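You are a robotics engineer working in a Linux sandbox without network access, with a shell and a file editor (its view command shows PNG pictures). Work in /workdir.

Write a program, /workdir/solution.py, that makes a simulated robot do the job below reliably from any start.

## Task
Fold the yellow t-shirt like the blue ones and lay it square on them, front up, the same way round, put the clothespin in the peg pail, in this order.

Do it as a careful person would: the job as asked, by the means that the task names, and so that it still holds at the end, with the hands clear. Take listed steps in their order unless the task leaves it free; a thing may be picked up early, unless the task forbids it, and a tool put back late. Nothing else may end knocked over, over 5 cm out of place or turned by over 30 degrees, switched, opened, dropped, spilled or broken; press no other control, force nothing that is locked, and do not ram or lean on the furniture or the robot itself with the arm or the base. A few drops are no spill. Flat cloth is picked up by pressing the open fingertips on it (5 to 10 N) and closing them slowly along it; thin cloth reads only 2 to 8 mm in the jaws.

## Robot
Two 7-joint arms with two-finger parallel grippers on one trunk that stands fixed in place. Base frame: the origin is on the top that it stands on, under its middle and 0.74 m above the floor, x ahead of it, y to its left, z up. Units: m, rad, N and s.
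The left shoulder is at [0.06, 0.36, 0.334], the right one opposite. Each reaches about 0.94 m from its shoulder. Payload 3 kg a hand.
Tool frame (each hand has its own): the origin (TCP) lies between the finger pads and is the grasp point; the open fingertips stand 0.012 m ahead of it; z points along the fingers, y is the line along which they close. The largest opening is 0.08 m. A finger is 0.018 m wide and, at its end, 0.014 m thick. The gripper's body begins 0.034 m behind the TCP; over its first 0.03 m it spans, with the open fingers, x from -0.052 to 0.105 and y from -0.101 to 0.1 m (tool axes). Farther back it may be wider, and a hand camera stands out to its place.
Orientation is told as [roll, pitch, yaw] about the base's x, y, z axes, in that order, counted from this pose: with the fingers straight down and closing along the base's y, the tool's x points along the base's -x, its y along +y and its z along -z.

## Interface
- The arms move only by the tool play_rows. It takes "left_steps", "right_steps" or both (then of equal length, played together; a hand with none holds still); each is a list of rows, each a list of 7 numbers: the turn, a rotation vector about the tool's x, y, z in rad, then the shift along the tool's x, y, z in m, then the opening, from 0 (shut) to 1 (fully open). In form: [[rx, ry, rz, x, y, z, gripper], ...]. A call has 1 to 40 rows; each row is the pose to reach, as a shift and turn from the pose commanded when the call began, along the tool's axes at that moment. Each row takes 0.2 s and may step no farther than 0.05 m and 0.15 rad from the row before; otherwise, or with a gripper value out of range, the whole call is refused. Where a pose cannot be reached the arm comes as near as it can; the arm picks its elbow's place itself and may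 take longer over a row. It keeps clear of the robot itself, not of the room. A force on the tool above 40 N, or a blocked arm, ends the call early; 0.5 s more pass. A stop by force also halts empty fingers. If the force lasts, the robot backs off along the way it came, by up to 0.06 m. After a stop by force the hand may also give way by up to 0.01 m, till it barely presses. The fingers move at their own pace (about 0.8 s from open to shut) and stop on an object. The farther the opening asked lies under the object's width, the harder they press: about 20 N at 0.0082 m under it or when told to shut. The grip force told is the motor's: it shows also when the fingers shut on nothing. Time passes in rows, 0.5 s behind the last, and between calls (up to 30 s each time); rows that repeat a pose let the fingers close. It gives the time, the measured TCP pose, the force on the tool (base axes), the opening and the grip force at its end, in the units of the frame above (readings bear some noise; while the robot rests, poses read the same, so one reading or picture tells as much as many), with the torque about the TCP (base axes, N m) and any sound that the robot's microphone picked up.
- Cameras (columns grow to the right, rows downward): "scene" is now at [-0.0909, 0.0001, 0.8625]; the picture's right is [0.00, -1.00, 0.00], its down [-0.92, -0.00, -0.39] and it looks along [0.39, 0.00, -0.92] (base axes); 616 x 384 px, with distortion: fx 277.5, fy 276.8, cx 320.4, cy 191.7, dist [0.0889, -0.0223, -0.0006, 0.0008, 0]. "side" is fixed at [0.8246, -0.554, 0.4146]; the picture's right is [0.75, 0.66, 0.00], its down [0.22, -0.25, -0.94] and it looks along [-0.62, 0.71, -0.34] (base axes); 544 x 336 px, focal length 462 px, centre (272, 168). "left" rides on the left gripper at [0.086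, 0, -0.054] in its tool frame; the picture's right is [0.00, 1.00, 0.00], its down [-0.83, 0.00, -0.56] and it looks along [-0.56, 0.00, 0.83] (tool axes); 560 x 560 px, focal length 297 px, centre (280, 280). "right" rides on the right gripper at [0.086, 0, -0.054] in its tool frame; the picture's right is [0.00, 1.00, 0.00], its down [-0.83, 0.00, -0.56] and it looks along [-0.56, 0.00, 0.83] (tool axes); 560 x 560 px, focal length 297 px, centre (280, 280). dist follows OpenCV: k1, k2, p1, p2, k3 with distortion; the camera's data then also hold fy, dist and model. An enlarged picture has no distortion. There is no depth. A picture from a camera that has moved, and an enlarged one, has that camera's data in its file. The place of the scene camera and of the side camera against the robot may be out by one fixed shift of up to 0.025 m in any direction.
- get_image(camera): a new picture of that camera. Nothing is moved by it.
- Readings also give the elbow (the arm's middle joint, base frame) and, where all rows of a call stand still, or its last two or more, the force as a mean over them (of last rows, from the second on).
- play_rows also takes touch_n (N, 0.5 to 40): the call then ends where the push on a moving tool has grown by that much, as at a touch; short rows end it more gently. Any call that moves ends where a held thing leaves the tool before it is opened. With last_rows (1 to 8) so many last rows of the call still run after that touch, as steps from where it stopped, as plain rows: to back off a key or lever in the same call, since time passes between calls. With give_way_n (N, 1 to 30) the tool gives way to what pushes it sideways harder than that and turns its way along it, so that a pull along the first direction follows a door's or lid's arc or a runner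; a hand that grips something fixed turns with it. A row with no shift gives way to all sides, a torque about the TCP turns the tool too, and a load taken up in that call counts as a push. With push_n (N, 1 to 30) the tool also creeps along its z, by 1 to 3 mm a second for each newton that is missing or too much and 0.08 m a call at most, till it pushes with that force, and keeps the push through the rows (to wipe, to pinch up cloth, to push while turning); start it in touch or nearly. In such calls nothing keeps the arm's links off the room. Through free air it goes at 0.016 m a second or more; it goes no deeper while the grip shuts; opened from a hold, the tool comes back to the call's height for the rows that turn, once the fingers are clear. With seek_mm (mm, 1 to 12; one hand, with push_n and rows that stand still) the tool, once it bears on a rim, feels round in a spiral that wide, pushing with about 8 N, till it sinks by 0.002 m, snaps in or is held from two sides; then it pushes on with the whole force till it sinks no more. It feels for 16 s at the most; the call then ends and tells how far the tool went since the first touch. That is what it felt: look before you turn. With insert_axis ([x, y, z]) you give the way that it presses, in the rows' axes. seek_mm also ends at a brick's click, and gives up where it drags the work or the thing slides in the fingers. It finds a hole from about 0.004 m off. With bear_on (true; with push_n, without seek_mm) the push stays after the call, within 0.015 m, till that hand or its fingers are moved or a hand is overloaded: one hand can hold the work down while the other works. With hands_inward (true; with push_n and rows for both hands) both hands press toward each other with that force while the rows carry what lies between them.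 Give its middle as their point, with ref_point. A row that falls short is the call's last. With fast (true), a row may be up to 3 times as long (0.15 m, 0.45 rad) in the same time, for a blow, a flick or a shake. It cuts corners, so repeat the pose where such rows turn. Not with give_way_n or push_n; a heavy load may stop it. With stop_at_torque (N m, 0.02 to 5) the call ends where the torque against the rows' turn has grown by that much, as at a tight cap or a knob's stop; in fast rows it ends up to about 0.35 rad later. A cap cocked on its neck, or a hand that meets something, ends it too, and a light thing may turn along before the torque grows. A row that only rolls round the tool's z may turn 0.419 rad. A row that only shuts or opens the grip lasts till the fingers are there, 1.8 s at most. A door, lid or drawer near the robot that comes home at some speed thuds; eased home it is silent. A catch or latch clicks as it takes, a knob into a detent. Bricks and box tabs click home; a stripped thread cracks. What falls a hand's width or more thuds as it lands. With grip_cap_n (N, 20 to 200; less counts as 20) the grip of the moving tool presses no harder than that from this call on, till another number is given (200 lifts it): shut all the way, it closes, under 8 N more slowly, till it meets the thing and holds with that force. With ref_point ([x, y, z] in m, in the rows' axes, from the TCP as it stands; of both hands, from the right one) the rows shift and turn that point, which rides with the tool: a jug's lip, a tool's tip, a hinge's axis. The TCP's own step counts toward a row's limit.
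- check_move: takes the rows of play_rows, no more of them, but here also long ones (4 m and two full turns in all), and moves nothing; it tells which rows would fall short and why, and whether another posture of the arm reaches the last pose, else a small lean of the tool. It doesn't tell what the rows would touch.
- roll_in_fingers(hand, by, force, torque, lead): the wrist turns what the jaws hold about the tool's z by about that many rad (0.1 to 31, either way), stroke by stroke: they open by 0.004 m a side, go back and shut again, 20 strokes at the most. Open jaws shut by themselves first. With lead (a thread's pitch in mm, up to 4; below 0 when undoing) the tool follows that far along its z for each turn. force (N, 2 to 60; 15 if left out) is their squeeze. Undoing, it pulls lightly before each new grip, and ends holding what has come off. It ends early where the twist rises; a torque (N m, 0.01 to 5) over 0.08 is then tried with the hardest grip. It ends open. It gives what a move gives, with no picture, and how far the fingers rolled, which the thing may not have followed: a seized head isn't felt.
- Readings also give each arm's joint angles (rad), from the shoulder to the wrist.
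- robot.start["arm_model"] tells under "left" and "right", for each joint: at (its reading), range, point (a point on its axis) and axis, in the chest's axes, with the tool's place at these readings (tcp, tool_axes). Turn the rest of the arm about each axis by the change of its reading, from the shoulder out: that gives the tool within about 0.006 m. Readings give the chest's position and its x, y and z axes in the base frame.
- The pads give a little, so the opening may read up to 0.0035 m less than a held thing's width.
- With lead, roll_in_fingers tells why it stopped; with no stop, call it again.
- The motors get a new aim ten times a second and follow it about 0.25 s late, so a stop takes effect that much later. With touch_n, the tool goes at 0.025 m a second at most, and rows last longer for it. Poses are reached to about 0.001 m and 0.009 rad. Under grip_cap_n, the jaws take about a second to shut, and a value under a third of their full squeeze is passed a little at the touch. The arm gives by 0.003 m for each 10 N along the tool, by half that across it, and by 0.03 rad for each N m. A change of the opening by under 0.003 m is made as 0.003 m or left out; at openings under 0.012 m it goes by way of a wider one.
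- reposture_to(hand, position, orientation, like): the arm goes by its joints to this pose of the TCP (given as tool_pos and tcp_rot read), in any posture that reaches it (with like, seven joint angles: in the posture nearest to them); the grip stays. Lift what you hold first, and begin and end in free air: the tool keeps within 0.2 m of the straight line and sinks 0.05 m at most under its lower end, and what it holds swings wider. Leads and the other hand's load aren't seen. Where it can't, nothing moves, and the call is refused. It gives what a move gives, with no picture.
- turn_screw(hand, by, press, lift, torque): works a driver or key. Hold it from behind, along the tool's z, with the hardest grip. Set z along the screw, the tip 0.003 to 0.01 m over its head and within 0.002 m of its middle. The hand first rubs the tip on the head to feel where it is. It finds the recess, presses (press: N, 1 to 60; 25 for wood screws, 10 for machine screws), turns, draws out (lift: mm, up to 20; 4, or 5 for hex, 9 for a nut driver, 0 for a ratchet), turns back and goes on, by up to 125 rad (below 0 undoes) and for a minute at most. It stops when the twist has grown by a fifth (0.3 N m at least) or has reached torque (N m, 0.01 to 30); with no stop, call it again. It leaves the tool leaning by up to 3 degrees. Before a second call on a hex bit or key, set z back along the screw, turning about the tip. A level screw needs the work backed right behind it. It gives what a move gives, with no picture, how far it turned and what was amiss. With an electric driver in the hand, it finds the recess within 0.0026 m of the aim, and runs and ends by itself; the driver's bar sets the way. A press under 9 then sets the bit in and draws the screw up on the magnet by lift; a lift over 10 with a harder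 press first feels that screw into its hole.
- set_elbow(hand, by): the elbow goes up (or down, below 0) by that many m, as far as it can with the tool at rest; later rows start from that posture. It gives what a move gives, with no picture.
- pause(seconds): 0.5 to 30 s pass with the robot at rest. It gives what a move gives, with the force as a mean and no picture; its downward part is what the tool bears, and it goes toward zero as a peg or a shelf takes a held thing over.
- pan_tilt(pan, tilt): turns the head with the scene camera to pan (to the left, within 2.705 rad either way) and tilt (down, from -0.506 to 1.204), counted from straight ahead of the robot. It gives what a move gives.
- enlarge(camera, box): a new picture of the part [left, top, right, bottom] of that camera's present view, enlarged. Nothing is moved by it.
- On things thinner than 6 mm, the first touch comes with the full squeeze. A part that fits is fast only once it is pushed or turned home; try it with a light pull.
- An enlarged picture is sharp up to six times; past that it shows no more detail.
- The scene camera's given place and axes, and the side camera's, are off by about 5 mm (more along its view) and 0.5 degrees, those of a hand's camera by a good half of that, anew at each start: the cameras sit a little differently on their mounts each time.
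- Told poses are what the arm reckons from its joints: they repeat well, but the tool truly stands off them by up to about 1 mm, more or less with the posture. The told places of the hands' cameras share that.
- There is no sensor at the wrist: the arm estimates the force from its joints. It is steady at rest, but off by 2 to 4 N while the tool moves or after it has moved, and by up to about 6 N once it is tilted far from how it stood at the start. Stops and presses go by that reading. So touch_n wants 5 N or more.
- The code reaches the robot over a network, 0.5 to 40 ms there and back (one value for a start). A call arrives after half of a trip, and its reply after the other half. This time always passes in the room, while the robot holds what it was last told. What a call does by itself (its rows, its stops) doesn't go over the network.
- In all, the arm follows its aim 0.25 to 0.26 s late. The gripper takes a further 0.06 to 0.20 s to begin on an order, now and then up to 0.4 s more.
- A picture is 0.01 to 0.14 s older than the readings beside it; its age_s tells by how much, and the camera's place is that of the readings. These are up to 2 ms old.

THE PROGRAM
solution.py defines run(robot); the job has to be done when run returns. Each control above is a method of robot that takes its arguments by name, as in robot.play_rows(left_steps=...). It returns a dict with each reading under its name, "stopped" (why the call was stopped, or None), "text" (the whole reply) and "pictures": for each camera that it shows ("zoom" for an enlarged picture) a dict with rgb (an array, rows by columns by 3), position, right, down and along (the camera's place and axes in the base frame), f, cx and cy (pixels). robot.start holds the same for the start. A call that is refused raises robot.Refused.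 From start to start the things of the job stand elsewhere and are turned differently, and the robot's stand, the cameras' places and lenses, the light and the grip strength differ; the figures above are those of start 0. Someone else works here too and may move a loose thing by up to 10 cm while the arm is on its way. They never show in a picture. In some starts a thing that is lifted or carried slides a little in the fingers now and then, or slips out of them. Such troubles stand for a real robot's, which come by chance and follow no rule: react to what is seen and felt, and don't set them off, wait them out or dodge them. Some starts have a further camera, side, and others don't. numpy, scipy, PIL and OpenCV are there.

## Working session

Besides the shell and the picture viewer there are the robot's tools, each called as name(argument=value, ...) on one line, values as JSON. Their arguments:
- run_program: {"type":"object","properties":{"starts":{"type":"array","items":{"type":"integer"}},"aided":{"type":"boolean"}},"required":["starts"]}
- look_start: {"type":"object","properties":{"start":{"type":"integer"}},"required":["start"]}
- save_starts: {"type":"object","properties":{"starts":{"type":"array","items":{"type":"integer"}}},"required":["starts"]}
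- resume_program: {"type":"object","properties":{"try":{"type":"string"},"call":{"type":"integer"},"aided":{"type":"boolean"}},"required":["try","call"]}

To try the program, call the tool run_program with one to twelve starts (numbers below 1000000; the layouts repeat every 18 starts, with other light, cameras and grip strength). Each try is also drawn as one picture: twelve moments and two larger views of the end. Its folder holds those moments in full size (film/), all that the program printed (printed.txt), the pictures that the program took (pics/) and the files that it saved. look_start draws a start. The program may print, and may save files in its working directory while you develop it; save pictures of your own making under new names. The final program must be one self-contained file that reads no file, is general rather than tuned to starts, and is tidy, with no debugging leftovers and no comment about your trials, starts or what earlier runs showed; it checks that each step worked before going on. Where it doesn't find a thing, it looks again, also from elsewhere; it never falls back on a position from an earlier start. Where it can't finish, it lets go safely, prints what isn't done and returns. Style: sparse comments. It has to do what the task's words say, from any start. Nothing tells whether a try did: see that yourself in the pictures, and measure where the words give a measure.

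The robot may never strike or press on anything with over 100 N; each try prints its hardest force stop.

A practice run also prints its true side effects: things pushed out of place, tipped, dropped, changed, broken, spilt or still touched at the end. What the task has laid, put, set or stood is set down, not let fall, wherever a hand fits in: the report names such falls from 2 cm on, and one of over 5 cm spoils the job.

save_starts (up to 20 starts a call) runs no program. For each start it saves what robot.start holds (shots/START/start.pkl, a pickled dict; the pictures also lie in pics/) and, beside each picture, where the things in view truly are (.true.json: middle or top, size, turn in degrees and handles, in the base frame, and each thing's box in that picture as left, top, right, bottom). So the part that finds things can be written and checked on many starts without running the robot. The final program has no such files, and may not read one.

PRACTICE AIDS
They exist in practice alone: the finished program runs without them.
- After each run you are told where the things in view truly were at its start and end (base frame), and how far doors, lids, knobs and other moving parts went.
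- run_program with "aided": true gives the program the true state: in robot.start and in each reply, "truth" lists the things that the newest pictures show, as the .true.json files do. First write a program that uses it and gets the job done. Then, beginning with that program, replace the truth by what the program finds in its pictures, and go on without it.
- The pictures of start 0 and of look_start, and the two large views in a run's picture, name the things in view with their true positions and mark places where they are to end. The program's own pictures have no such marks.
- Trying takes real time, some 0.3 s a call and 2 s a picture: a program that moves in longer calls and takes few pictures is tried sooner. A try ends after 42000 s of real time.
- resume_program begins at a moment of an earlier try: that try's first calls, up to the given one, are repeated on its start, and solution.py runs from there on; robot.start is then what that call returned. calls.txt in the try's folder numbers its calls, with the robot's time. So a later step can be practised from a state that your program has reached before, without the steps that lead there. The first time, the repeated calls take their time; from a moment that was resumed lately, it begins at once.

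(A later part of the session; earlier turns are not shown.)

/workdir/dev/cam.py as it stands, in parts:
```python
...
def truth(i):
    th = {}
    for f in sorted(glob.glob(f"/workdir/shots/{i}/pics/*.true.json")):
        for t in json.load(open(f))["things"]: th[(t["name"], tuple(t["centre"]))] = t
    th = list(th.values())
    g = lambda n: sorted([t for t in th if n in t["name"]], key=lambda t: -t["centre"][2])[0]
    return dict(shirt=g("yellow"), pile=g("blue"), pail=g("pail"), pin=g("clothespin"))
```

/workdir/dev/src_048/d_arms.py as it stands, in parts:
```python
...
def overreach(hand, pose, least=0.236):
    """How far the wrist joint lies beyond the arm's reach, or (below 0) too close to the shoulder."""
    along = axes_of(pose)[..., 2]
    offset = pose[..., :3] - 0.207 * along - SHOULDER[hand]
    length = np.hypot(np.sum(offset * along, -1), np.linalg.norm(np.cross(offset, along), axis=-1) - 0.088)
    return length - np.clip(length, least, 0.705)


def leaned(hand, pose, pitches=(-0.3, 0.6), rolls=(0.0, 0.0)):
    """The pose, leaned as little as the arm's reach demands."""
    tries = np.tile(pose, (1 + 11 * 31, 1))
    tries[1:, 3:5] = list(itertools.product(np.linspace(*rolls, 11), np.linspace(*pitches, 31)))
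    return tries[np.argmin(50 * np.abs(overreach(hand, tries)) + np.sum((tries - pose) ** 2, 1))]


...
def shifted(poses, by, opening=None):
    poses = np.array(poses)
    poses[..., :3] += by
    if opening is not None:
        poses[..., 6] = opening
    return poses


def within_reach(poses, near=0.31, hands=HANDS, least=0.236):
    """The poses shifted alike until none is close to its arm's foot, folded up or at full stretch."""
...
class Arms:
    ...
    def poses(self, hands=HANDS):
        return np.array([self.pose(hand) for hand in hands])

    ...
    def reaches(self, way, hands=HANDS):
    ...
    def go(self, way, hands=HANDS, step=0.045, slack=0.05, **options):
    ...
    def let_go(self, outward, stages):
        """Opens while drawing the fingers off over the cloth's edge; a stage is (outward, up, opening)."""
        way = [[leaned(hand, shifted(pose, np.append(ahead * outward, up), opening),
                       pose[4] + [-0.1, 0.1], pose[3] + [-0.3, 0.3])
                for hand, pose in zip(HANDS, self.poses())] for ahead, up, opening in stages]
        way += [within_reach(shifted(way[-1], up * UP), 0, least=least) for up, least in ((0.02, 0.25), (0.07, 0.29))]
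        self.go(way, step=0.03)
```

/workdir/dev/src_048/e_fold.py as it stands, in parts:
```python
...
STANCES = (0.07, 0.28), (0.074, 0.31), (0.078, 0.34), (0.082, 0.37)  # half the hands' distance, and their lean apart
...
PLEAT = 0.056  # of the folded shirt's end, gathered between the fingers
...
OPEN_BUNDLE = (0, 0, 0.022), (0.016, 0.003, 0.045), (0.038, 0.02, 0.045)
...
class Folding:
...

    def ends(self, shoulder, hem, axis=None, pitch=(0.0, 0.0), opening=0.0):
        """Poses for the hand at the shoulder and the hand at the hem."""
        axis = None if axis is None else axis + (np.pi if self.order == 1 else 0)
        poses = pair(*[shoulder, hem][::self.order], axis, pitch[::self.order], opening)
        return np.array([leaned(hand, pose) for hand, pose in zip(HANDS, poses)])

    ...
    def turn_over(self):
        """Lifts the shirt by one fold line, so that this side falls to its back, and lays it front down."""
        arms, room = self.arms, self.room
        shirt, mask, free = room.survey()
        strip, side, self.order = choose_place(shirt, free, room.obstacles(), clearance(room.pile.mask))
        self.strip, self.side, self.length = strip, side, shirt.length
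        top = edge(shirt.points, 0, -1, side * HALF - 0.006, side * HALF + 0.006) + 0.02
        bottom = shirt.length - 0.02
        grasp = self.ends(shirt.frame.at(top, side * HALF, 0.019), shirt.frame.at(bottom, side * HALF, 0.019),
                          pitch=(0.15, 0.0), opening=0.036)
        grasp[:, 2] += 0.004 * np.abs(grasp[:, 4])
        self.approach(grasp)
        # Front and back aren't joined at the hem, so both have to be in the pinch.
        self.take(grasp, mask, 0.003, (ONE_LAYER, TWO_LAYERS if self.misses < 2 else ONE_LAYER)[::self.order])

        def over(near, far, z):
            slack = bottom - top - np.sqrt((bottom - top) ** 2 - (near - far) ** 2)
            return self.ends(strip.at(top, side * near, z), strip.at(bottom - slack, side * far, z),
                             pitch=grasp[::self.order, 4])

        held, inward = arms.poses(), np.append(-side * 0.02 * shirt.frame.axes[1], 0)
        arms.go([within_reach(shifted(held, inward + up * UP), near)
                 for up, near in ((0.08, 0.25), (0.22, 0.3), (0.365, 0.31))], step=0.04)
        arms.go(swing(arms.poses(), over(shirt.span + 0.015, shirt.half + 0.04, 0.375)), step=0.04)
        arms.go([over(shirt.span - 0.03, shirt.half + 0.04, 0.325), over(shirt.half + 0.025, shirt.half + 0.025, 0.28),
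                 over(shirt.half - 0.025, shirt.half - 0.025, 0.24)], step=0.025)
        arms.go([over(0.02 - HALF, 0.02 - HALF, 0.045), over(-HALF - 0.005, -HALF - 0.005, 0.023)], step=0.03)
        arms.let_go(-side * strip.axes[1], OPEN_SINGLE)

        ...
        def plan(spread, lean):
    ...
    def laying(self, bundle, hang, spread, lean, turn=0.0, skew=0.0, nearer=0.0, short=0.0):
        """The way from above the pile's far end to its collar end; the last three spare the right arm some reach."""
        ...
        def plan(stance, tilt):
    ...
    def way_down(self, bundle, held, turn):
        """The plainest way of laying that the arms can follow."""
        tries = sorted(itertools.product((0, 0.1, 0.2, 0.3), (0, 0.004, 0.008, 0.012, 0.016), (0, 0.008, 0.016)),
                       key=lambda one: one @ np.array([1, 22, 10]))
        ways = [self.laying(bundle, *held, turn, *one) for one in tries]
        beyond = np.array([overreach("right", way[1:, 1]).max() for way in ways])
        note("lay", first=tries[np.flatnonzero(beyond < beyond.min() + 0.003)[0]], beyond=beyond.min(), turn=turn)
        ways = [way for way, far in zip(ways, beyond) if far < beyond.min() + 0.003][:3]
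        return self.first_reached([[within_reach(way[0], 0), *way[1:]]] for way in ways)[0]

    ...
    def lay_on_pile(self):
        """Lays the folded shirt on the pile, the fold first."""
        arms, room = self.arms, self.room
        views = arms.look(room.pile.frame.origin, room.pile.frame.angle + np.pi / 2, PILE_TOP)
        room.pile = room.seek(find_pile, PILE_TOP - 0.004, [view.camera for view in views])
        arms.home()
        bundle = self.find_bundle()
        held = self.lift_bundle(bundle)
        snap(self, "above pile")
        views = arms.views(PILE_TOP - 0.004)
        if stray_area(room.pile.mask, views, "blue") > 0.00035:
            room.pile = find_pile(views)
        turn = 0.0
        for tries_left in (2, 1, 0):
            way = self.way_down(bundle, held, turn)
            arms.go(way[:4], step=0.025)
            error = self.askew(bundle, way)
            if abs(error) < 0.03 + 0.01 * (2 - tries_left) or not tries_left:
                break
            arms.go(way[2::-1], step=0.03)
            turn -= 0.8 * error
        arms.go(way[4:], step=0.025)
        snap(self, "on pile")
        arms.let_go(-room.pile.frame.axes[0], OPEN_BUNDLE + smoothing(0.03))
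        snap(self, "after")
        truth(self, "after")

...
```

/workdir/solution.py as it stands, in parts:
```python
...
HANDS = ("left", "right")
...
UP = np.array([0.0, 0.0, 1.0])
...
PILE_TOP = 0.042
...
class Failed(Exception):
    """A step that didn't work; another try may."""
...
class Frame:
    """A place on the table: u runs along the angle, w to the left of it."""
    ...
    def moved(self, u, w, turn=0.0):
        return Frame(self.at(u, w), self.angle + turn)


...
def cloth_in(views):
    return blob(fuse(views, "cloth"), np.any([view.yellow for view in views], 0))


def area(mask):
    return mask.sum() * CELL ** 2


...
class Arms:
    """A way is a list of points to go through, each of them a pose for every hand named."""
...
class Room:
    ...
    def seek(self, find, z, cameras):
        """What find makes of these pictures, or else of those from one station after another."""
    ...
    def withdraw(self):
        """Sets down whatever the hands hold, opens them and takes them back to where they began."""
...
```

View /workdir/pics/sheet.png

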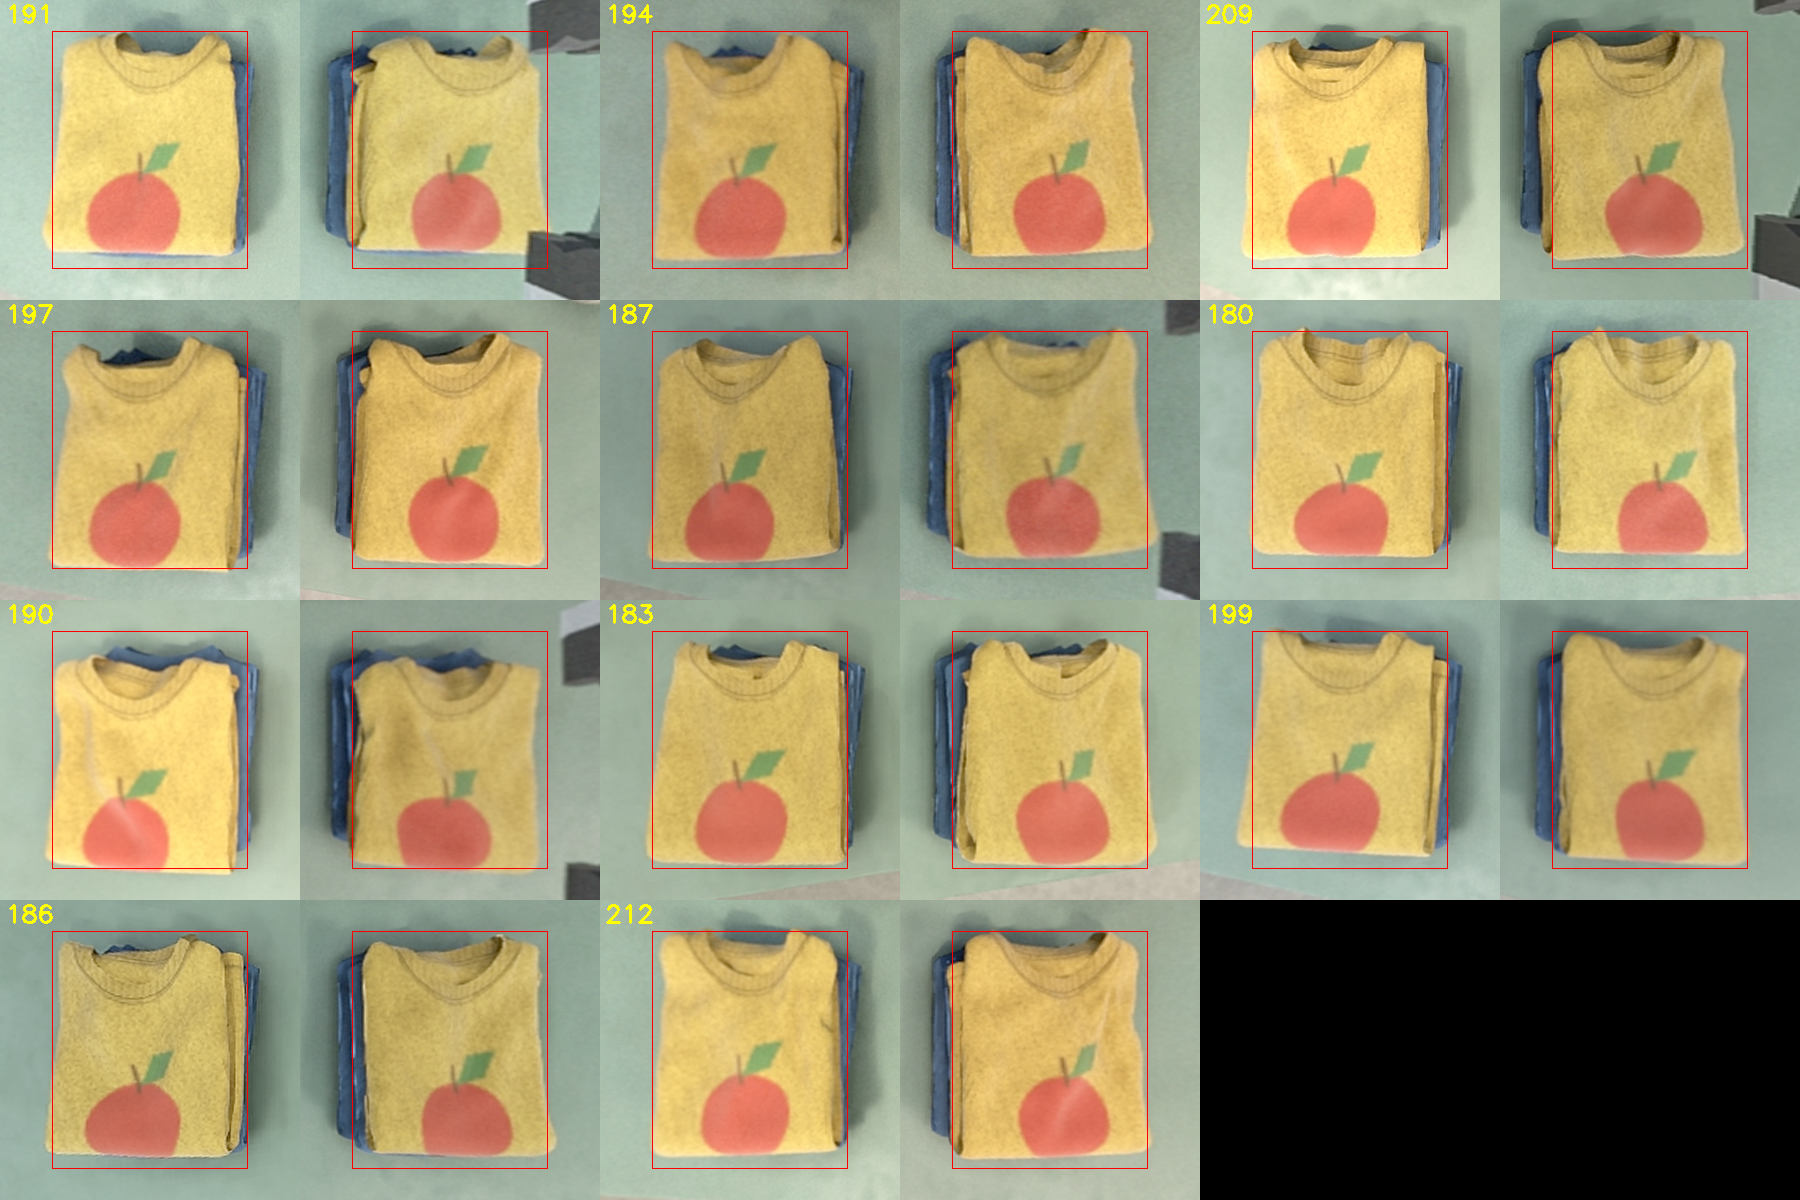

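```bash
cd /workdir/dev; python - <<'E'
p='src/d_arms.py'; s=open(p).read()
a=s[s.index('        way = [[leaned(hand, shifted(pose, np.append(ahead * outward, up), opening),'):]
a=a[:a.index('        self.go(way, step=0.03)\n')+len('        self.go(way, step=0.03)\n')]
s=s.replace(a,'''        def plan(upright):
            way = [[leaned(hand, shifted(pose, np.append(ahead * outward, up), opening),
                           pose[4] + [-0.1, upright], pose[3] + [-0.3, 0.3])
                    for hand, pose in zip(HANDS, self.poses())] for ahead, up, opening in stages]
            return way + [within_reach(shifted(way[-1], up * UP), 0, least=least)
                          for up, least in ((0.02, 0.25), (0.07, 0.29))]

        # A hand that stands more upright may bring its arm against the other one.
        self.go(plan(0.1) if self.reaches(plan(0.1)) else plan(0.0), step=0.03)
''')
open(p,'w').write(s)
p='src/e_fold.py'; s=open(p).read()
s=s.replace('arms.let_go(','self.release(')
a='''    def ends(self, shoulder, hem,'''
s=s.replace(a,'''    def release(self, outward, stages):
        """Lets go of the laid cloth. If that is cut short the fold is made all the same, and the next look judges it."""
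        try:
            self.arms.let_go(outward, stages)
        except self.arms.errors:
            self.room.withdraw()

'''+a)
a='''        room.pile = room.seek(find_pile, PILE_TOP - 0.004, [view.camera for view in views])
'''
assert a in s
s=s.replace(a,'''        if area(cloth_in(views) & room.pile.mask) > 0.6 * area(room.pile.mask):
            return  # set down there when a move was cut short
'''+a)
open(p,'w').write(s)
E
sed -i 's/"""Lets go of the laid cloth. If that is cut short the fold is made all the same, and the next look judges it."""/"""Lets go of the laid cloth; if that is cut short, the next look judges how it lies."""/' src/e_fold.py
python final.py; diff final_048.py ../solution.py
cat > layparams3.py <<'E'
from moved import *
import cam as C, types
for i in (10,):
    b=C.truth(i)['pile']; f=Frame(b['centre'],np.radians(b['yaw']-90)).moved(0.002,-0.004)
    room=types.SimpleNamespace(pile=types.SimpleNamespace(frame=f)); job=Folding(None,room); bundle=types.SimpleNamespace(length=0.215,width=0.18)
    hang=0.215+0.003-PLEAT+0.015
    for st in STANCES[2:]:
        print(st)
        for n in (0,0.004,0.008,0.012,0.016): print('  nearer',n,[round(float(overreach('right',job.laying(bundle,hang,*st,0,0,n,s)[1:,1]).max()),4) for s in (0,0.008,0.016)])
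E
python layparams3.py; cat probe_reach.py | head -30
```

```text
1298 lines
590,594c590,598
<         way = [[leaned(hand, shifted(pose, np.append(ahead * outward, up), opening),
<                        pose[4] + [-0.1, 0.1], pose[3] + [-0.3, 0.3])
<                 for hand, pose in zip(HANDS, self.poses())] for ahead, up, opening in stages]
<         way += [within_reach(shifted(way[-1], up * UP), 0, least=least) for up, least in ((0.02, 0.25), (0.07, 0.29))]
<         self.go(way, step=0.03)
---
>         def plan(upright):
>             way = [[leaned(hand, shifted(pose, np.append(ahead * outward, up), opening),
>                            pose[4] + [-0.1, upright], pose[3] + [-0.3, 0.3])
>                     for hand, pose in zip(HANDS, self.poses())] for ahead, up, opening in stages]
>             return way + [within_reach(shifted(way[-1], up * UP), 0, least=least)
>                           for up, least in ((0.02, 0.25), (0.07, 0.29))]
> 
>         # A hand that stands more upright may bring its arm against the other one.
>         self.go(plan(0.1) if self.reaches(plan(0.1)) else plan(0.0), step=0.03)
766a771,777
>     def release(self, outward, stages):
>         """Lets go of the laid cloth; if that is cut short, the next look judges how it lies."""
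>         try:
>             self.arms.let_go(outward, stages)
>         except self.arms.errors:
>             self.room.withdraw()
> 
804c815
<         arms.let_go(-side * strip.axes[1], OPEN_SINGLE)
---
>         self.release(-side * strip.axes[1], OPEN_SINGLE)
831c842
<         arms.let_go(-side * strip.axes[1], OPEN_SINGLE)
---
>         self.release(-side * strip.axes[1], OPEN_SINGLE)
865c876
<         arms.let_go(-frame.axes[0], OPEN_COLLAR + smoothing(0.02))
---
>         self.release(-frame.axes[0], OPEN_COLLAR + smoothing(0.02))
902c913
<             arms.let_go(-frame.axes[0], OPEN_BUNDLE + smoothing(0.03))
---
>             self.release(-frame.axes[0], OPEN_BUNDLE + smoothing(0.03))
966a978,979
>         if area(cloth_in(views) & room.pile.mask) > 0.6 * area(room.pile.mask):
>             return  # set down there when a move was cut short
984c997
<         arms.let_go(-room.pile.frame.axes[0], OPEN_BUNDLE + smoothing(0.03))
---
>         self.release(-room.pile.frame.axes[0], OPEN_BUNDLE + smoothing(0.03))
(0.078, 0.34)
  nearer 0 [0.0125, 0.0088, 0.0052]
  nearer 0.004 [0.0087, 0.005, 0.0016]
  nearer 0.008 [0.0048, 0.0014, 0.0]
  nearer 0.012 [0.0013, 0.0002, 0.0001]
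  nearer 0.016 [0.0002, 0.0002, 0.0]
(0.082, 0.37)
  nearer 0 [0.0091, 0.0054, 0.002]
  nearer 0.004 [0.0052, 0.0018, 0.0]
  nearer 0.008 [0.0014, 0.0, 0.0001]
  nearer 0.012 [0.0, 0.0, 0.0]
  nearer 0.016 [0.0, 0.0, 0.0]

def run(robot):
    setup(robot)
    arms = Arms(robot); room = Room(arms); job = Tidying(arms, room)
    T = {t["name"]: t for t in (robot.start["truth"]["things"] if isinstance(robot.start["truth"], dict) else robot.start["truth"])}
    pin0 = Frame(T["clothespin"]["centre"], np.radians(T["clothespin"]["yaw"]))
    room.survey()
    room.pail = np.array(T["peg pail"]["centre"][:2])
    rng = np.random.default_rng(1); pins = []
    ok = room.on_table(-0.015) & (FROM_ROBOT > 0.012) & (distance_from(room.pail) > 0.07) & (clearance(room.pile.mask) > 0.01)
    while len(pins) < 12:
        p = Frame(pin0.origin + rng.uniform(0.03, 0.1) * unit(rng.uniform(0, 6.3)), pin0.angle)
        if all(lookup(ok, p.at(u, 0)) for u in (-0.036, 0, 0.036)): pins.append(p)
    global note
    last = {}; real = note
    note = lambda tag, **k: last.update(k) if tag in ("grasp", "slide") else None
    todo = pins
    first = max(HANDS, key=lambda one: comfort(one, pin0.origin, room.pail))
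    for choose in (job.choose_grasp, job.choose_slide):
      for hand in (first, *[h for h in HANDS if h != first]):
        if not todo: break
        job.make_room(hand); rest = []
        for p in todo:
            g = choose(hand, p)
            if choose == job.choose_slide: print("RES", hand, _fmt(p.origin), "none" if g is None else f"{_fmt(g[3])} {_fmt(last['pull'])} {last['count']}/{last['of']}", "robot %.3f pail %.3f" % (lookup(FROM_ROBOT, p.origin), np.linalg.norm(p.origin - room.pail)))
            if g is None: rest.append(p)
        todo = rest
    print("RES unreachable", len(todo))
    note = real
    grasp = job.choose_grasp
```

```bash
cd /workdir/dev; sed -i 's/key=lambda one: one @ np.array(\[1, 22, 10\]))/key=lambda one: one[0] + np.hypot(22 * one[1], 15 * one[2]))/' src/e_fold.py; python final.py; grep -n "np.hypot(22" ../solution.py; cp ../solution.py cand.py
cat > probe_cut.py <<'E'


def cut_let_go(self, outward, stages):
    way = [[shifted(pose, np.append(ahead * outward, up), opening) for pose in self.poses()] for ahead, up, opening in stages[:2]]
    self.go(way, step=0.03)
    print("cut a release short")
    raise Failed("cut")


plain_release = Folding.release


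def cut_release(self, outward, stages):
    if stages[0] == OPEN_BUNDLE[0] and self.arms.poses()[0, 2] > 0.055:
        raise Failed("cut the descent short")
    plain_release(self, outward, stages)


Arms.let_go, Folding.release = cut_let_go, cut_release
E
cat cand.py probe_cut.py > ../solution.py
```

```text
1298 lines
950:                       key=lambda one: one[0] + np.hypot(22 * one[1], 15 * one[2]))
```

run_program(starts=[181,157])

```text
start 181: the program ran to its end; ended at 241 s after 131 calls; force stops 0; side effects: none; picture: runs/051_start181/film.png
truly, at the start (base frame, m): small yellow t-shirt middle [0.376, -0.198, 0.002], its own corners (two of the hem, then the upper outer ends) [[0.607, -0.365, 0.002], [0.608, -0.032, 0.002], [0.262, 0.055, 0.003], [0.261, -0.45, 0.003]], the middle of its top edge [0.173, -0.197, 0.002], 100% lying open; clothespin middle [0.085, 0.127, 0.005], turned -64.0 degrees; peg pail middle [0.218, 0.263, 0.043], turned -6.0 degrees; small folded blue t-shirt middle [0.485, 0.231, 0.031], turned 102.0 degrees; small folded blue t-shirt middle [0.475, 0.219, 0.01], turned 99.0 degrees
truly, at the end (base frame, m): small yellow t-shirt middle [0.487, 0.232, 0.055], its own corners (two of the hem, then the upper outer ends) [[0.389, 0.197, 0.049], [0.386, 0.232, 0.049], [0.471, 0.169, 0.055], [0.487, 0.279, 0.05]], the middle of its top edge [0.384, 0.207, 0.057], 24% lying open; clothespin middle [0.219, 0.27, 0.009], turned -59.0 degrees; peg pail middle [0.218, 0.263, 0.043], turned -6.0 degrees; small folded blue t-shirt middle [0.485, 0.231, 0.031], turned 102.0 degrees; small folded blue t-shirt middle [0.475, 0.219, 0.01], turned 99.0 degrees
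cut a release short
cut a release short
cut a release short
lay on pile: cut the descent short
done: the shirt lies square on the pile
done: the clothespin is in the pail

start 157: the program ran to its end; ended at 259 s after 138 calls; force stops 0; side effects: none; picture: runs/051_start157/film.png
truly, at the start (base frame, m): small yellow t-shirt middle [0.312, 0.089, 0.002], its own corners (two of the hem, then the upper outer ends) [[0.358, -0.192, 0.002], [0.594, 0.043, 0.002], [0.41, 0.349, 0.003], [0.053, -0.008, 0.003]], the middle of its top edge [0.169, 0.233, 0.002], 100% lying open; clothespin middle [0.273, 0.488, 0.005], turned 107.0 degrees; peg pail middle [0.449, 0.503, 0.043], turned 93.0 degrees; small folded blue t-shirt middle [0.674, 0.318, 0.031], turned 29.0 degrees; small folded blue t-shirt middle [0.667, 0.324, 0.01], turned 26.0 degrees
truly, at the end (base frame, m): small yellow t-shirt middle [0.674, 0.32, 0.055], its own corners (two of the hem, then the upper outer ends) [[0.607, 0.395, 0.051], [0.649, 0.414, 0.055], [0.637, 0.317, 0.051], [0.715, 0.382, 0.06]], the middle of its top edge [0.632, 0.416, 0.058], 24% lying open; clothespin middle [0.446, 0.498, 0.009], turned 27.0 degrees; peg pail middle [0.449, 0.503, 0.043], turned 93.0 degrees; small folded blue t-shirt middle [0.677, 0.319, 0.031], turned 29.0 degrees; small folded blue t-shirt middle [0.669, 0.325, 0.01], turned 27.0 degrees
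cut a release short
cut a release short
cut a release short
lay on pile: cut the descent short
done: the shirt lies square on the pile
done: the clothespin is in the pail
```

```bash
cd /workdir/dev; cp cand.py ../solution.py; ls ../runs | tail -2
```

```text
051_start157
051_start181
```

run_program(starts=[216,217,218,219,220,221,222,223,224,225,226,227])

```text
start 216: the program ran to its end; ended at 204 s after 121 calls; force stops 1, the hardest at 51 N; side effects: none; picture: runs/052_start216/film.png
truly, at the start (base frame, m): small yellow t-shirt middle [0.354, -0.155, 0.002], its own corners (two of the hem, then the upper outer ends) [[0.604, -0.291, 0.002], [0.563, 0.039, 0.002], [0.209, 0.081, 0.003], [0.272, -0.42, 0.003]], the middle of its top edge [0.153, -0.18, 0.002], 100% lying open; clothespin middle [0.006, 0.215, 0.005], turned -131.0 degrees; peg pail middle [0.199, 0.224, 0.043], turned 154.0 degrees; small folded blue t-shirt middle [0.488, 0.245, 0.031], turned 86.0 degrees; small folded blue t-shirt middle [0.478, 0.246, 0.01], turned 83.0 degrees
truly, at the end (base frame, m): small yellow t-shirt middle [0.495, 0.243, 0.054], its own corners (two of the hem, then the upper outer ends) [[0.401, 0.225, 0.058], [0.398, 0.26, 0.051], [0.469, 0.176, 0.057], [0.477, 0.301, 0.05]], the middle of its top edge [0.389, 0.241, 0.048], 25% lying open; clothespin middle [0.204, 0.221, 0.009], turned -56.0 degrees; peg pail middle [0.199, 0.224, 0.043], turned 154.0 degrees; small folded blue t-shirt middle [0.488, 0.245, 0.031], turned 86.0 degrees; small folded blue t-shirt middle [0.478, 0.246, 0.01], turned 83.0 degrees
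done: the shirt lies square on the pile
done: the clothespin is in the pail

start 217: the program ran to its end; ended at 256 s after 141 calls; force stops 0; side effects: none; picture: runs/052_start217/film.png
truly, at the start (base frame, m): small yellow t-shirt middle [0.376, -0.198, 0.002], its own corners (two of the hem, then the upper outer ends) [[0.607, -0.365, 0.002], [0.608, -0.032, 0.002], [0.262, 0.055, 0.003], [0.26, -0.45, 0.003]], the middle of its top edge [0.173, -0.197, 0.002], 100% lying open; clothespin middle [0.085, 0.127, 0.005], turned -64.0 degrees; peg pail middle [0.218, 0.263, 0.043], turned -6.0 degrees; small folded blue t-shirt middle [0.485, 0.231, 0.031], turned 102.0 degrees; small folded blue t-shirt middle [0.475, 0.219, 0.01], turned 99.0 degrees
truly, at the end (base frame, m): small yellow t-shirt middle [0.494, 0.233, 0.055], its own corners (two of the hem, then the upper outer ends) [[0.405, 0.209, 0.055], [0.404, 0.23, 0.058], [0.484, 0.176, 0.055], [0.473, 0.259, 0.05]], the middle of its top edge [0.399, 0.204, 0.044], 24% lying open; clothespin middle [0.206, 0.256, 0.009], turned -55.0 degrees; peg pail middle [0.218, 0.263, 0.043], turned -6.0 degrees; small folded blue t-shirt middle [0.485, 0.231, 0.031], turned 101.0 degrees; small folded blue t-shirt middle [0.475, 0.219, 0.01], turned 99.0 degrees
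fold half: a hand didn't get hold of the shirt
done: the shirt lies square on the pile
done: the clothespin is in the pail

start 218: the program ran to its end; ended at 187 s after 112 calls; force stops 0; side effects: none; picture: runs/052_start218/film.png
truly, at the start (base frame, m): small yellow t-shirt middle [0.318, 0.097, 0.002], its own corners (two of the hem, then the upper outer ends) [[0.352, -0.187, 0.002], [0.597, 0.038, 0.002], [0.427, 0.351, 0.003], [0.055, 0.011, 0.003]], the middle of its top edge [0.181, 0.246, 0.002], 100% lying open; clothespin middle [0.26, 0.461, 0.005], turned 21.0 degrees; peg pail middle [0.48, 0.533, 0.043], turned 44.0 degrees; small folded blue t-shirt middle [0.659, 0.339, 0.031], turned 59.0 degrees; small folded blue t-shirt middle [0.643, 0.337, 0.01], turned 56.0 degrees
truly, at the end (base frame, m): small yellow t-shirt middle [0.671, 0.336, 0.056], its own corners (two of the hem, then the upper outer ends) [[0.581, 0.368, 0.048], [0.604, 0.381, 0.054], [0.671, 0.345, 0.049], [0.666, 0.407, 0.058]], the middle of its top edge [0.59, 0.4, 0.043], 24% lying open; clothespin middle [0.48, 0.535, 0.009], turned 30.0 degrees; peg pail middle [0.48, 0.533, 0.043], turned 44.0 degrees; small folded blue t-shirt middle [0.663, 0.34, 0.031], turned 60.0 degrees; small folded blue t-shirt middle [0.646, 0.338, 0.01], turned 57.0 degrees
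done: the shirt lies square on the pile
done: the clothespin is in the pail

start 219: the program ran to its end; ended at 200 s after 115 calls; force stops 0; side effects: none; picture: runs/052_start219/film.png
truly, at the start (base frame, m): small yellow t-shirt middle [0.374, -0.154, 0.002], its own corners (two of the hem, then the upper outer ends) [[0.576, -0.355, 0.002], [0.629, -0.027, 0.002], [0.301, 0.113, 0.003], [0.22, -0.385, 0.003]], the middle of its top edge [0.174, -0.122, 0.002], 100% lying open; clothespin middle [0.002, 0.194, 0.005], turned 46.0 degrees; peg pail middle [0.248, 0.344, 0.043], turned 65.0 degrees; small folded blue t-shirt middle [0.515, 0.28, 0.031], turned 81.0 degrees; small folded blue t-shirt middle [0.505, 0.284, 0.01], turned 79.0 degrees
truly, at the end (base frame, m): small yellow t-shirt middle [0.524, 0.278, 0.055], its own corners (two of the hem, then the upper outer ends) [[0.436, 0.273, 0.065], [0.434, 0.316, 0.054], [0.483, 0.224, 0.057], [0.519, 0.251, 0.05]], the middle of its top edge [0.426, 0.283, 0.044], 25% lying open; clothespin middle [0.255, 0.339, 0.009], turned 144.0 degrees; peg pail middle [0.248, 0.344, 0.043], turned 65.0 degrees; small folded blue t-shirt middle [0.515, 0.28, 0.031], turned 81.0 degrees; small folded blue t-shirt middle [0.505, 0.284, 0.01], turned 79.0 degrees
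done: the shirt lies square on the pile
done: the clothespin is in the pail

start 220: the program ran to its end; ended at 219 s after 125 calls; force stops 0; side effects: none; picture: runs/052_start220/film.png
truly, at the start (base frame, m): small yellow t-shirt middle [0.395, -0.056, 0.002], its own corners (two of the hem, then the upper outer ends) [[0.628, -0.221, 0.002], [0.625, 0.112, 0.002], [0.279, 0.195, 0.003], [0.282, -0.309, 0.003]], the middle of its top edge [0.192, -0.057, 0.002], 100% lying open; clothespin middle [0.031, 0.178, 0.005], turned -93.0 degrees; peg pail middle [0.252, 0.304, 0.043], turned 170.0 degrees; small folded blue t-shirt middle [0.493, 0.416, 0.031], turned 99.0 degrees; small folded blue t-shirt middle [0.482, 0.405, 0.01], turned 96.0 degrees
truly, at the end (base frame, m): small yellow t-shirt middle [0.501, 0.415, 0.055], its own corners (two of the hem, then the upper outer ends) [[0.423, 0.394, 0.055], [0.425, 0.423, 0.055], [0.492, 0.344, 0.057], [0.479, 0.419, 0.046]], the middle of its top edge [0.404, 0.398, 0.044], 24% lying open; clothespin middle [0.252, 0.304, 0.009], turned -30.0 degrees; peg pail middle [0.252, 0.304, 0.043], turned 170.0 degrees; small folded blue t-shirt middle [0.493, 0.416, 0.031], turned 99.0 degrees; small folded blue t-shirt middle [0.482, 0.405, 0.01], turned 96.0 degrees
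done: the shirt lies square on the pile
done: the clothespin is in the pail

start 221: the program ran to its end; ended at 213 s after 127 calls; force stops 1, the hardest at 40 N; side effects: none; picture: runs/052_start221/film.png
truly, at the start (base frame, m): small yellow t-shirt middle [0.36, -0.145, 0.002], its own corners (two of the hem, then the upper outer ends) [[0.613, -0.277, 0.002], [0.566, 0.053, 0.002], [0.211, 0.089, 0.003], [0.282, -0.411, 0.003]], the middle of its top edge [0.159, -0.173, 0.002], 100% lying open; clothespin middle [0.077, 0.225, 0.005], turned 90.0 degrees; peg pail middle [0.209, 0.248, 0.043], turned -83.0 degrees; small folded blue t-shirt middle [0.496, 0.315, 0.031], turned 76.0 degrees; small folded blue t-shirt middle [0.487, 0.315, 0.01], turned 74.0 degrees
truly, at the end (base frame, m): small yellow t-shirt middle [0.519, 0.313, 0.058], its own corners (two of the hem, then the upper outer ends) [[0.414, 0.287, 0.043], [0.504, 0.261, 0.043], [0.486, 0.266, 0.062], [0.506, 0.311, 0.042]], the middle of its top edge [0.401, 0.313, 0.044], 27% lying open; clothespin middle [0.208, 0.249, 0.009], turned 120.0 degrees; peg pail middle [0.209, 0.248, 0.043], turned -83.0 degrees; small folded blue t-shirt middle [0.496, 0.315, 0.031], turned 76.0 degrees; small folded blue t-shirt middle [0.487, 0.315, 0.01], turned 74.0 degrees
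done: the shirt lies square on the pile
done: the clothespin is in the pail

start 222: the program ran to its end; ended at 214 s after 121 calls; force stops 1, the hardest at 40 N; side effects: none; picture: runs/052_start222/film.png
truly, at the start (base frame, m): small yellow t-shirt middle [0.39, -0.174, 0.002], its own corners (two of the hem, then the upper outer ends) [[0.599, -0.368, 0.002], [0.64, -0.038, 0.002], [0.307, 0.09, 0.003], [0.245, -0.41, 0.003]], the middle of its top edge [0.189, -0.149, 0.002], 100% lying open; clothespin middle [0.171, 0.106, 0.005], turned -157.0 degrees; peg pail middle [0.197, 0.24, 0.043], turned 158.0 degrees; small folded blue t-shirt middle [0.445, 0.286, 0.031], turned 90.0 degrees; small folded blue t-shirt middle [0.435, 0.283, 0.01], turned 88.0 degrees
truly, at the end (base frame, m): small yellow t-shirt middle [0.453, 0.284, 0.054], its own corners (two of the hem, then the upper outer ends) [[0.36, 0.266, 0.053], [0.362, 0.299, 0.054], [0.435, 0.217, 0.057], [0.415, 0.336, 0.05]], the middle of its top edge [0.343, 0.284, 0.044], 25% lying open; clothespin middle [0.194, 0.237, 0.009], turned -59.0 degrees; peg pail middle [0.197, 0.24, 0.043], turned 158.0 degrees; small folded blue t-shirt middle [0.445, 0.286, 0.031], turned 90.0 degrees; small folded blue t-shirt middle [0.435, 0.283, 0.01], turned 88.0 degrees
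done: the shirt lies square on the pile
done: the clothespin is in the pail

start 223: the program ran to its end; ended at 202 s after 113 calls; force stops 1, the hardest at 40 N; side effects: none; picture: runs/052_start223/film.png
truly, at the start (base frame, m): small yellow t-shirt middle [0.339, 0.109, 0.002], its own corners (two of the hem, then the upper outer ends) [[0.408, -0.168, 0.002], [0.623, 0.086, 0.002], [0.414, 0.375, 0.003], [0.089, -0.01, 0.003]], the middle of its top edge [0.184, 0.24, 0.002], 100% lying open; clothespin middle [0.219, 0.595, 0.005], turned 127.0 degrees; peg pail middle [0.41, 0.525, 0.043], turned -109.0 degrees
truly, at the end (base frame, m): small yellow t-shirt middle [0.706, 0.359, 0.054], its own corners (two of the hem, then the upper outer ends) [[0.614, 0.402, 0.048], [0.638, 0.421, 0.052], [0.673, 0.325, 0.05], [0.724, 0.424, 0.057]], the middle of its top edge [0.617, 0.417, 0.043], 25% lying open; clothespin middle [0.402, 0.52, 0.009], turned 30.0 degrees; peg pail middle [0.41, 0.525, 0.043], turned -109.0 degrees; small folded blue t-shirt middle [0.703, 0.369, 0.031], turned 57.0 degrees; small folded blue t-shirt middle [0.687, 0.368, 0.01], turned 54.0 degrees
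done: the shirt lies square on the pile
done: the clothespin is in the pail

start 224: the program ran to its end; ended at 203 s after 121 calls; force stops 0; side effects: none; picture: runs/052_start224/film.png
truly, at the start (base frame, m): small yellow t-shirt middle [0.385, -0.174, 0.002], its own corners (two of the hem, then the upper outer ends) [[0.623, -0.331, 0.002], [0.609, 0.002, 0.002], [0.26, 0.073, 0.003], [0.281, -0.431, 0.003]], the middle of its top edge [0.182, -0.183, 0.002], 100% lying open; clothespin middle [0.127, 0.07, 0.005], turned -74.0 degrees; peg pail middle [0.232, 0.306, 0.043], turned -82.0 degrees; small folded blue t-shirt middle [0.48, 0.317, 0.031], turned 62.0 degrees; small folded blue t-shirt middle [0.471, 0.313, 0.01], turned 59.0 degrees
truly, at the end (base frame, m): small yellow t-shirt middle [0.483, 0.314, 0.055], its own corners (two of the hem, then the upper outer ends) [[0.389, 0.335, 0.049], [0.397, 0.374, 0.048], [0.434, 0.273, 0.055], [0.494, 0.315, 0.054]], the middle of its top edge [0.395, 0.369, 0.046], 25% lying open; clothespin middle [0.235, 0.3, 0.009], turned -30.0 degrees; peg pail middle [0.232, 0.306, 0.043], turned -82.0 degrees; small folded blue t-shirt middle [0.48, 0.317, 0.031], turned 62.0 degrees; small folded blue t-shirt middle [0.471, 0.313, 0.01], turned 59.0 degrees
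done: the shirt lies square on the pile
done: the clothespin is in the pail

start 225: the program ran to its end; ended at 241 s after 140 calls; force stops 1, the hardest at 40 N; side effects: none; picture: runs/052_start225/film.png
truly, at the start (base frame, m): small yellow t-shirt middle [0.354, -0.138, 0.002], its own corners (two of the hem, then the upper outer ends) [[0.59, -0.299, 0.002], [0.581, 0.034, 0.002], [0.233, 0.111, 0.003], [0.246, -0.393, 0.003]], the middle of its top edge [0.151, -0.144, 0.002], 100% lying open; clothespin middle [0.152, 0.052, 0.005], turned 74.0 degrees; peg pail middle [0.195, 0.238, 0.043], turned -44.0 degrees; small folded blue t-shirt middle [0.502, 0.29, 0.031], turned 100.0 degrees; small folded blue t-shirt middle [0.491, 0.278, 0.01], turned 98.0 degrees
truly, at the end (base frame, m): small yellow t-shirt middle [0.513, 0.293, 0.054], its own corners (two of the hem, then the upper outer ends) [[0.423, 0.236, 0.058], [0.412, 0.296, 0.046], [0.498, 0.222, 0.055], [0.511, 0.315, 0.052]], the middle of its top edge [0.418, 0.285, 0.049], 25% lying open; clothespin middle [0.197, 0.235, 0.009], turned 119.0 degrees; peg pail middle [0.195, 0.238, 0.043], turned -44.0 degrees; small folded blue t-shirt middle [0.502, 0.29, 0.031], turned 100.0 degrees; small folded blue t-shirt middle [0.491, 0.278, 0.01], turned 98.0 degrees
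done: the shirt lies square on the pile
put away: the fingers missed the clothespin
done: the clothespin is in the pail

start 226: the program ran to its end; ended at 203 s after 122 calls; force stops 1, the hardest at 40 N; side effects: none; picture: runs/052_start226/film.png
truly, at the start (base frame, m): small yellow t-shirt middle [0.339, 0.105, 0.002], its own corners (two of the hem, then the upper outer ends) [[0.385, -0.177, 0.002], [0.621, 0.058, 0.002], [0.437, 0.364, 0.003], [0.08, 0.008, 0.003]], the middle of its top edge [0.196, 0.248, 0.002], 100% lying open; clothespin middle [0.298, 0.483, 0.005], turned -27.0 degrees; peg pail middle [0.406, 0.596, 0.043], turned 78.0 degrees; small folded blue t-shirt middle [0.604, 0.413, 0.031], turned 30.0 degrees; small folded blue t-shirt middle [0.598, 0.42, 0.01], turned 28.0 degrees
truly, at the end (base frame, m): small yellow t-shirt middle [0.607, 0.389, 0.061], its own corners (two of the hem, then the upper outer ends) [[0.528, 0.42, 0.045], [0.619, 0.379, 0.043], [0.556, 0.408, 0.066], [0.643, 0.473, 0.047]], the middle of its top edge [0.545, 0.497, 0.046], 25% lying open; clothespin middle [0.411, 0.586, 0.01], turned 33.0 degrees; peg pail middle [0.406, 0.596, 0.043], turned 78.0 degrees; small folded blue t-shirt middle [0.604, 0.413, 0.031], turned 30.0 degrees; small folded blue t-shirt middle [0.598, 0.42, 0.01], turned 28.0 degrees
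done: the shirt lies square on the pile
done: the clothespin is in the pail

start 227: the program ran to its end; ended at 199 s after 116 calls; force stops 1, the hardest at 40 N; side effects: none; picture: runs/052_start227/film.png
truly, at the start (base frame, m): small yellow t-shirt middle [0.317, 0.119, 0.002], its own corners (two of the hem, then the upper outer ends) [[0.393, -0.156, 0.002], [0.602, 0.103, 0.002], [0.387, 0.387, 0.003], [0.07, -0.006, 0.003]], the middle of its top edge [0.16, 0.246, 0.002], 100% lying open; clothespin middle [0.28, 0.48, 0.005], turned 73.0 degrees; peg pail middle [0.493, 0.562, 0.043], turned 46.0 degrees
truly, at the end (base frame, m): small yellow t-shirt middle [0.683, 0.395, 0.054], its own corners (two of the hem, then the upper outer ends) [[0.59, 0.426, 0.049], [0.6, 0.448, 0.051], [0.661, 0.366, 0.05], [0.681, 0.467, 0.063]], the middle of its top edge [0.581, 0.423, 0.047], 25% lying open; clothespin middle [0.503, 0.545, 0.01], turned 38.0 degrees; peg pail middle [0.493, 0.562, 0.043], turned 46.0 degrees; small folded blue t-shirt middle [0.683, 0.401, 0.031], turned 67.0 degrees; small folded blue t-shirt middle [0.672, 0.401, 0.01], turned 64.0 degrees
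done: the shirt lies square on the pile
done: the clothespin is in the pail
```

```bash
cd /workdir/dev; cp ../solution.py final_052.py; cp -r src src_052; for s in 216 221 222 223 225 226 227; do echo == $s; awk '{t=$2-p; p=$2; n=$4; gsub("play_rows","P",n); gsub("get_image","i",n); gsub("check_move","c",n); gsub("reposture_to","R",n); if($1>10 && $1<92){ if(n=="P") printf "%sP%.1f ",$1,t; else printf "%s ",n}}' ../runs/052_start$s/calls.txt; echo; done; python verify.py 052 216 217 218 219 220 221 222 223 224 225 226 227
```

```text
== 216
i 12P1.4 13P7.8 14P2.5 15P6.0 16P2.3 17P3.0 c 19P2.0 c 21P3.2 i i c 25P1.9 26P1.4 i i 29P2.3 30P7.7 31P3.8 c 33P6.5 c 35P1.8 i i c 39P5.3 c 41P1.2 i i 44P1.5 45P7.5 46P4.2 c 48P4.2 49P0.9 50P1.4 R R 53P3.5 i i R R c 59P5.3 i i c 63P1.9 c 65P2.1 i i 68P1.6 69P1.7 70P2.8 c 72P1.6 i i 75P2.1 76P3.3 i i c 80P3.2 i i 83P2.1 c 85P3.8 c 87P1.7 i i 90P5.1 i 
== 221
i 12P1.4 13P3.3 14P2.1 15P2.7 16P6.3 17P3.1 18P2.9 c 20P2.0 c 22P3.1 i i c 26P1.9 27P1.9 i i 30P1.5 31P7.3 32P3.7 c 34P1.9 c 36P1.9 i i c 40P5.5 c 42P2.2 i i 45P1.9 46P7.3 47P0.5 48P4.1 c 50P4.8 51P0.9 52P1.1 R R 55P4.1 i i R R c 61P5.3 i i c 65P1.8 c 67P1.7 i i 70P1.5 71P2.1 c 73P1.3 i i 76P2.0 77P3.5 i i c 81P2.3 i i 84P2.2 c 86P2.7 i i 89P2.4 c 91P2.5 
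== 222
i 12P1.5 13P8.3 14P2.1 15P2.9 16P6.4 17P2.3 18P2.9 c 20P2.1 c 22P3.1 i i c 26P2.5 27P1.2 i i 30P2.1 31P7.1 32P3.7 c 34P6.8 c 36P2.0 i i c 40P5.4 c 42P1.7 i i 45P1.9 46P7.6 47P4.2 c 49P4.8 50P0.9 51P1.7 R R 54P4.2 i i R R c 60P4.5 i i c 64P1.9 c 66P2.0 i i 69P1.5 70P2.6 c 72P1.5 i i 75P2.2 76P3.7 i i c 80P3.1 i i 83P2.3 c 85P2.3 i i 88P2.1 c 90P3.9 c 
== 223
i 12P1.7 13P2.9 14P2.9 15P4.5 16P2.4 17P2.9 c 19P2.0 c 21P2.4 i i c 25P1.8 26P1.3 i i 29P2.1 30P7.9 31P3.8 c 33P1.9 c 35P1.9 i i c 39P5.5 c 41P1.1 i i 44P1.6 45P7.3 46P4.1 c 48P8.4 c 50P4.7 i i R R c 56P4.6 i i c 60P1.8 c 62P1.9 i i 65P1.5 66P1.8 67P6.9 c 69P1.4 i i 72P2.1 73P4.8 i i c 77P2.9 i i 80P2.0 c 82P3.8 c 84P3.2 i i 87P6.1 i i i R 
== 225
i 12P1.4 13P1.8 14P2.9 15P2.8 16P5.9 17P2.3 18P3.0 c 20P2.0 c 22P3.1 i i c 26P1.7 27P1.2 i i 30P2.8 31P7.5 32P3.7 c 34P2.1 c 36P2.5 i i c 40P5.5 c 42P2.2 i i 45P1.8 46P7.7 47P4.2 c 49P4.8 50P0.9 51P0.9 R R 54P3.1 i i R R c 60P5.2 i i c 64P1.9 c 66P1.6 i i 69P1.4 70P2.6 c 72P1.4 i i 75P2.2 76P3.0 i i c 80P2.5 i i 83P2.3 c 85P2.5 i i 88P2.0 c 90P3.8 c 
== 226
i 12P1.4 13P12.1 14P2.9 15P4.2 16P2.3 17P2.9 c 19P2.0 c 21P2.3 i i c 25P1.7 26P1.4 i i 29P2.4 30P4.7 31P3.7 c 33P2.0 c 35P1.7 i i c 39P5.4 c 41P1.2 i i 44P1.6 45P2.7 46P4.1 c 48P8.7 c 50P3.7 i i R R c 56P4.5 i i c 60P1.8 c 62P1.7 i i 65P1.5 66P2.3 67P2.1 c 69P1.9 i i 72P2.1 73P5.7 i i c 77P2.6 i i 80P2.2 c 82P2.3 i i 85P2.4 c 87P3.8 c 89P3.8 i i 
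== 227
i 12P1.4 13P3.0 14P2.8 15P4.4 16P2.5 17P3.0 c 19P2.0 c 21P2.4 i i c 25P1.7 26P1.7 i i 29P2.2 30P8.0 31P3.7 c 33P2.3 c 35P2.0 i i c 39P5.7 c 41P1.3 i i 44P1.5 45P7.3 46P4.1 c 48P3.8 49P0.9 50P1.0 R R 53P4.8 i i R R c 59P4.6 i i c 63P1.7 c 65P1.7 i i 68P1.5 69P1.8 70P2.8 c 72P1.4 i i 75P2.0 76P4.7 i i c 80P3.0 i i 83P2.1 c 85P4.2 c 87P2.3 i i 90P5.0 i 
216 size diff -0.012 -0.005 edges collar -0.007 fold -0.005 sides -0.005 -0.000 turn +0.8 out 0.003
217 size diff -0.017 -0.013 edges collar -0.015 fold -0.002 sides -0.004 -0.009 turn -0.5 out -0.001
218 size diff -0.015 -0.014 edges collar -0.013 fold -0.002 sides -0.001 -0.012 turn +1.0 out 0.006
219 size diff -0.015 -0.004 edges collar -0.009 fold -0.006 sides +0.002 -0.006 turn +1.2 out 0.007
220 size diff -0.014 -0.012 edges collar -0.007 fold -0.007 sides -0.008 -0.003 turn +1.4 out 0.002
221 size diff -0.009 +0.001 edges collar -0.009 fold +0.000 sides +0.004 -0.003 turn +6.3 out 0.017
222 size diff -0.009 -0.008 edges collar -0.002 fold -0.008 sides -0.006 -0.001 turn +0.3 out 0.002
223 size diff -0.012 -0.007 edges collar -0.006 fold -0.006 sides -0.006 -0.001 turn -1.1 out 0.007
224 size diff -0.020 -0.007 edges collar -0.004 fold -0.015 sides -0.003 -0.004 turn +0.0 out 0.005
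225 size diff -0.019 -0.005 edges collar -0.014 fold -0.005 sides +0.001 -0.006 turn +1.1 out 0.009
226 size diff -0.002 -0.006 edges collar -0.005 fold +0.003 sides -0.010 +0.004 turn +0.1 out 0.015
227 size diff -0.017 -0.004 edges collar -0.007 fold -0.011 sides -0.004 +0.000 turn +0.9 out 0.003
```

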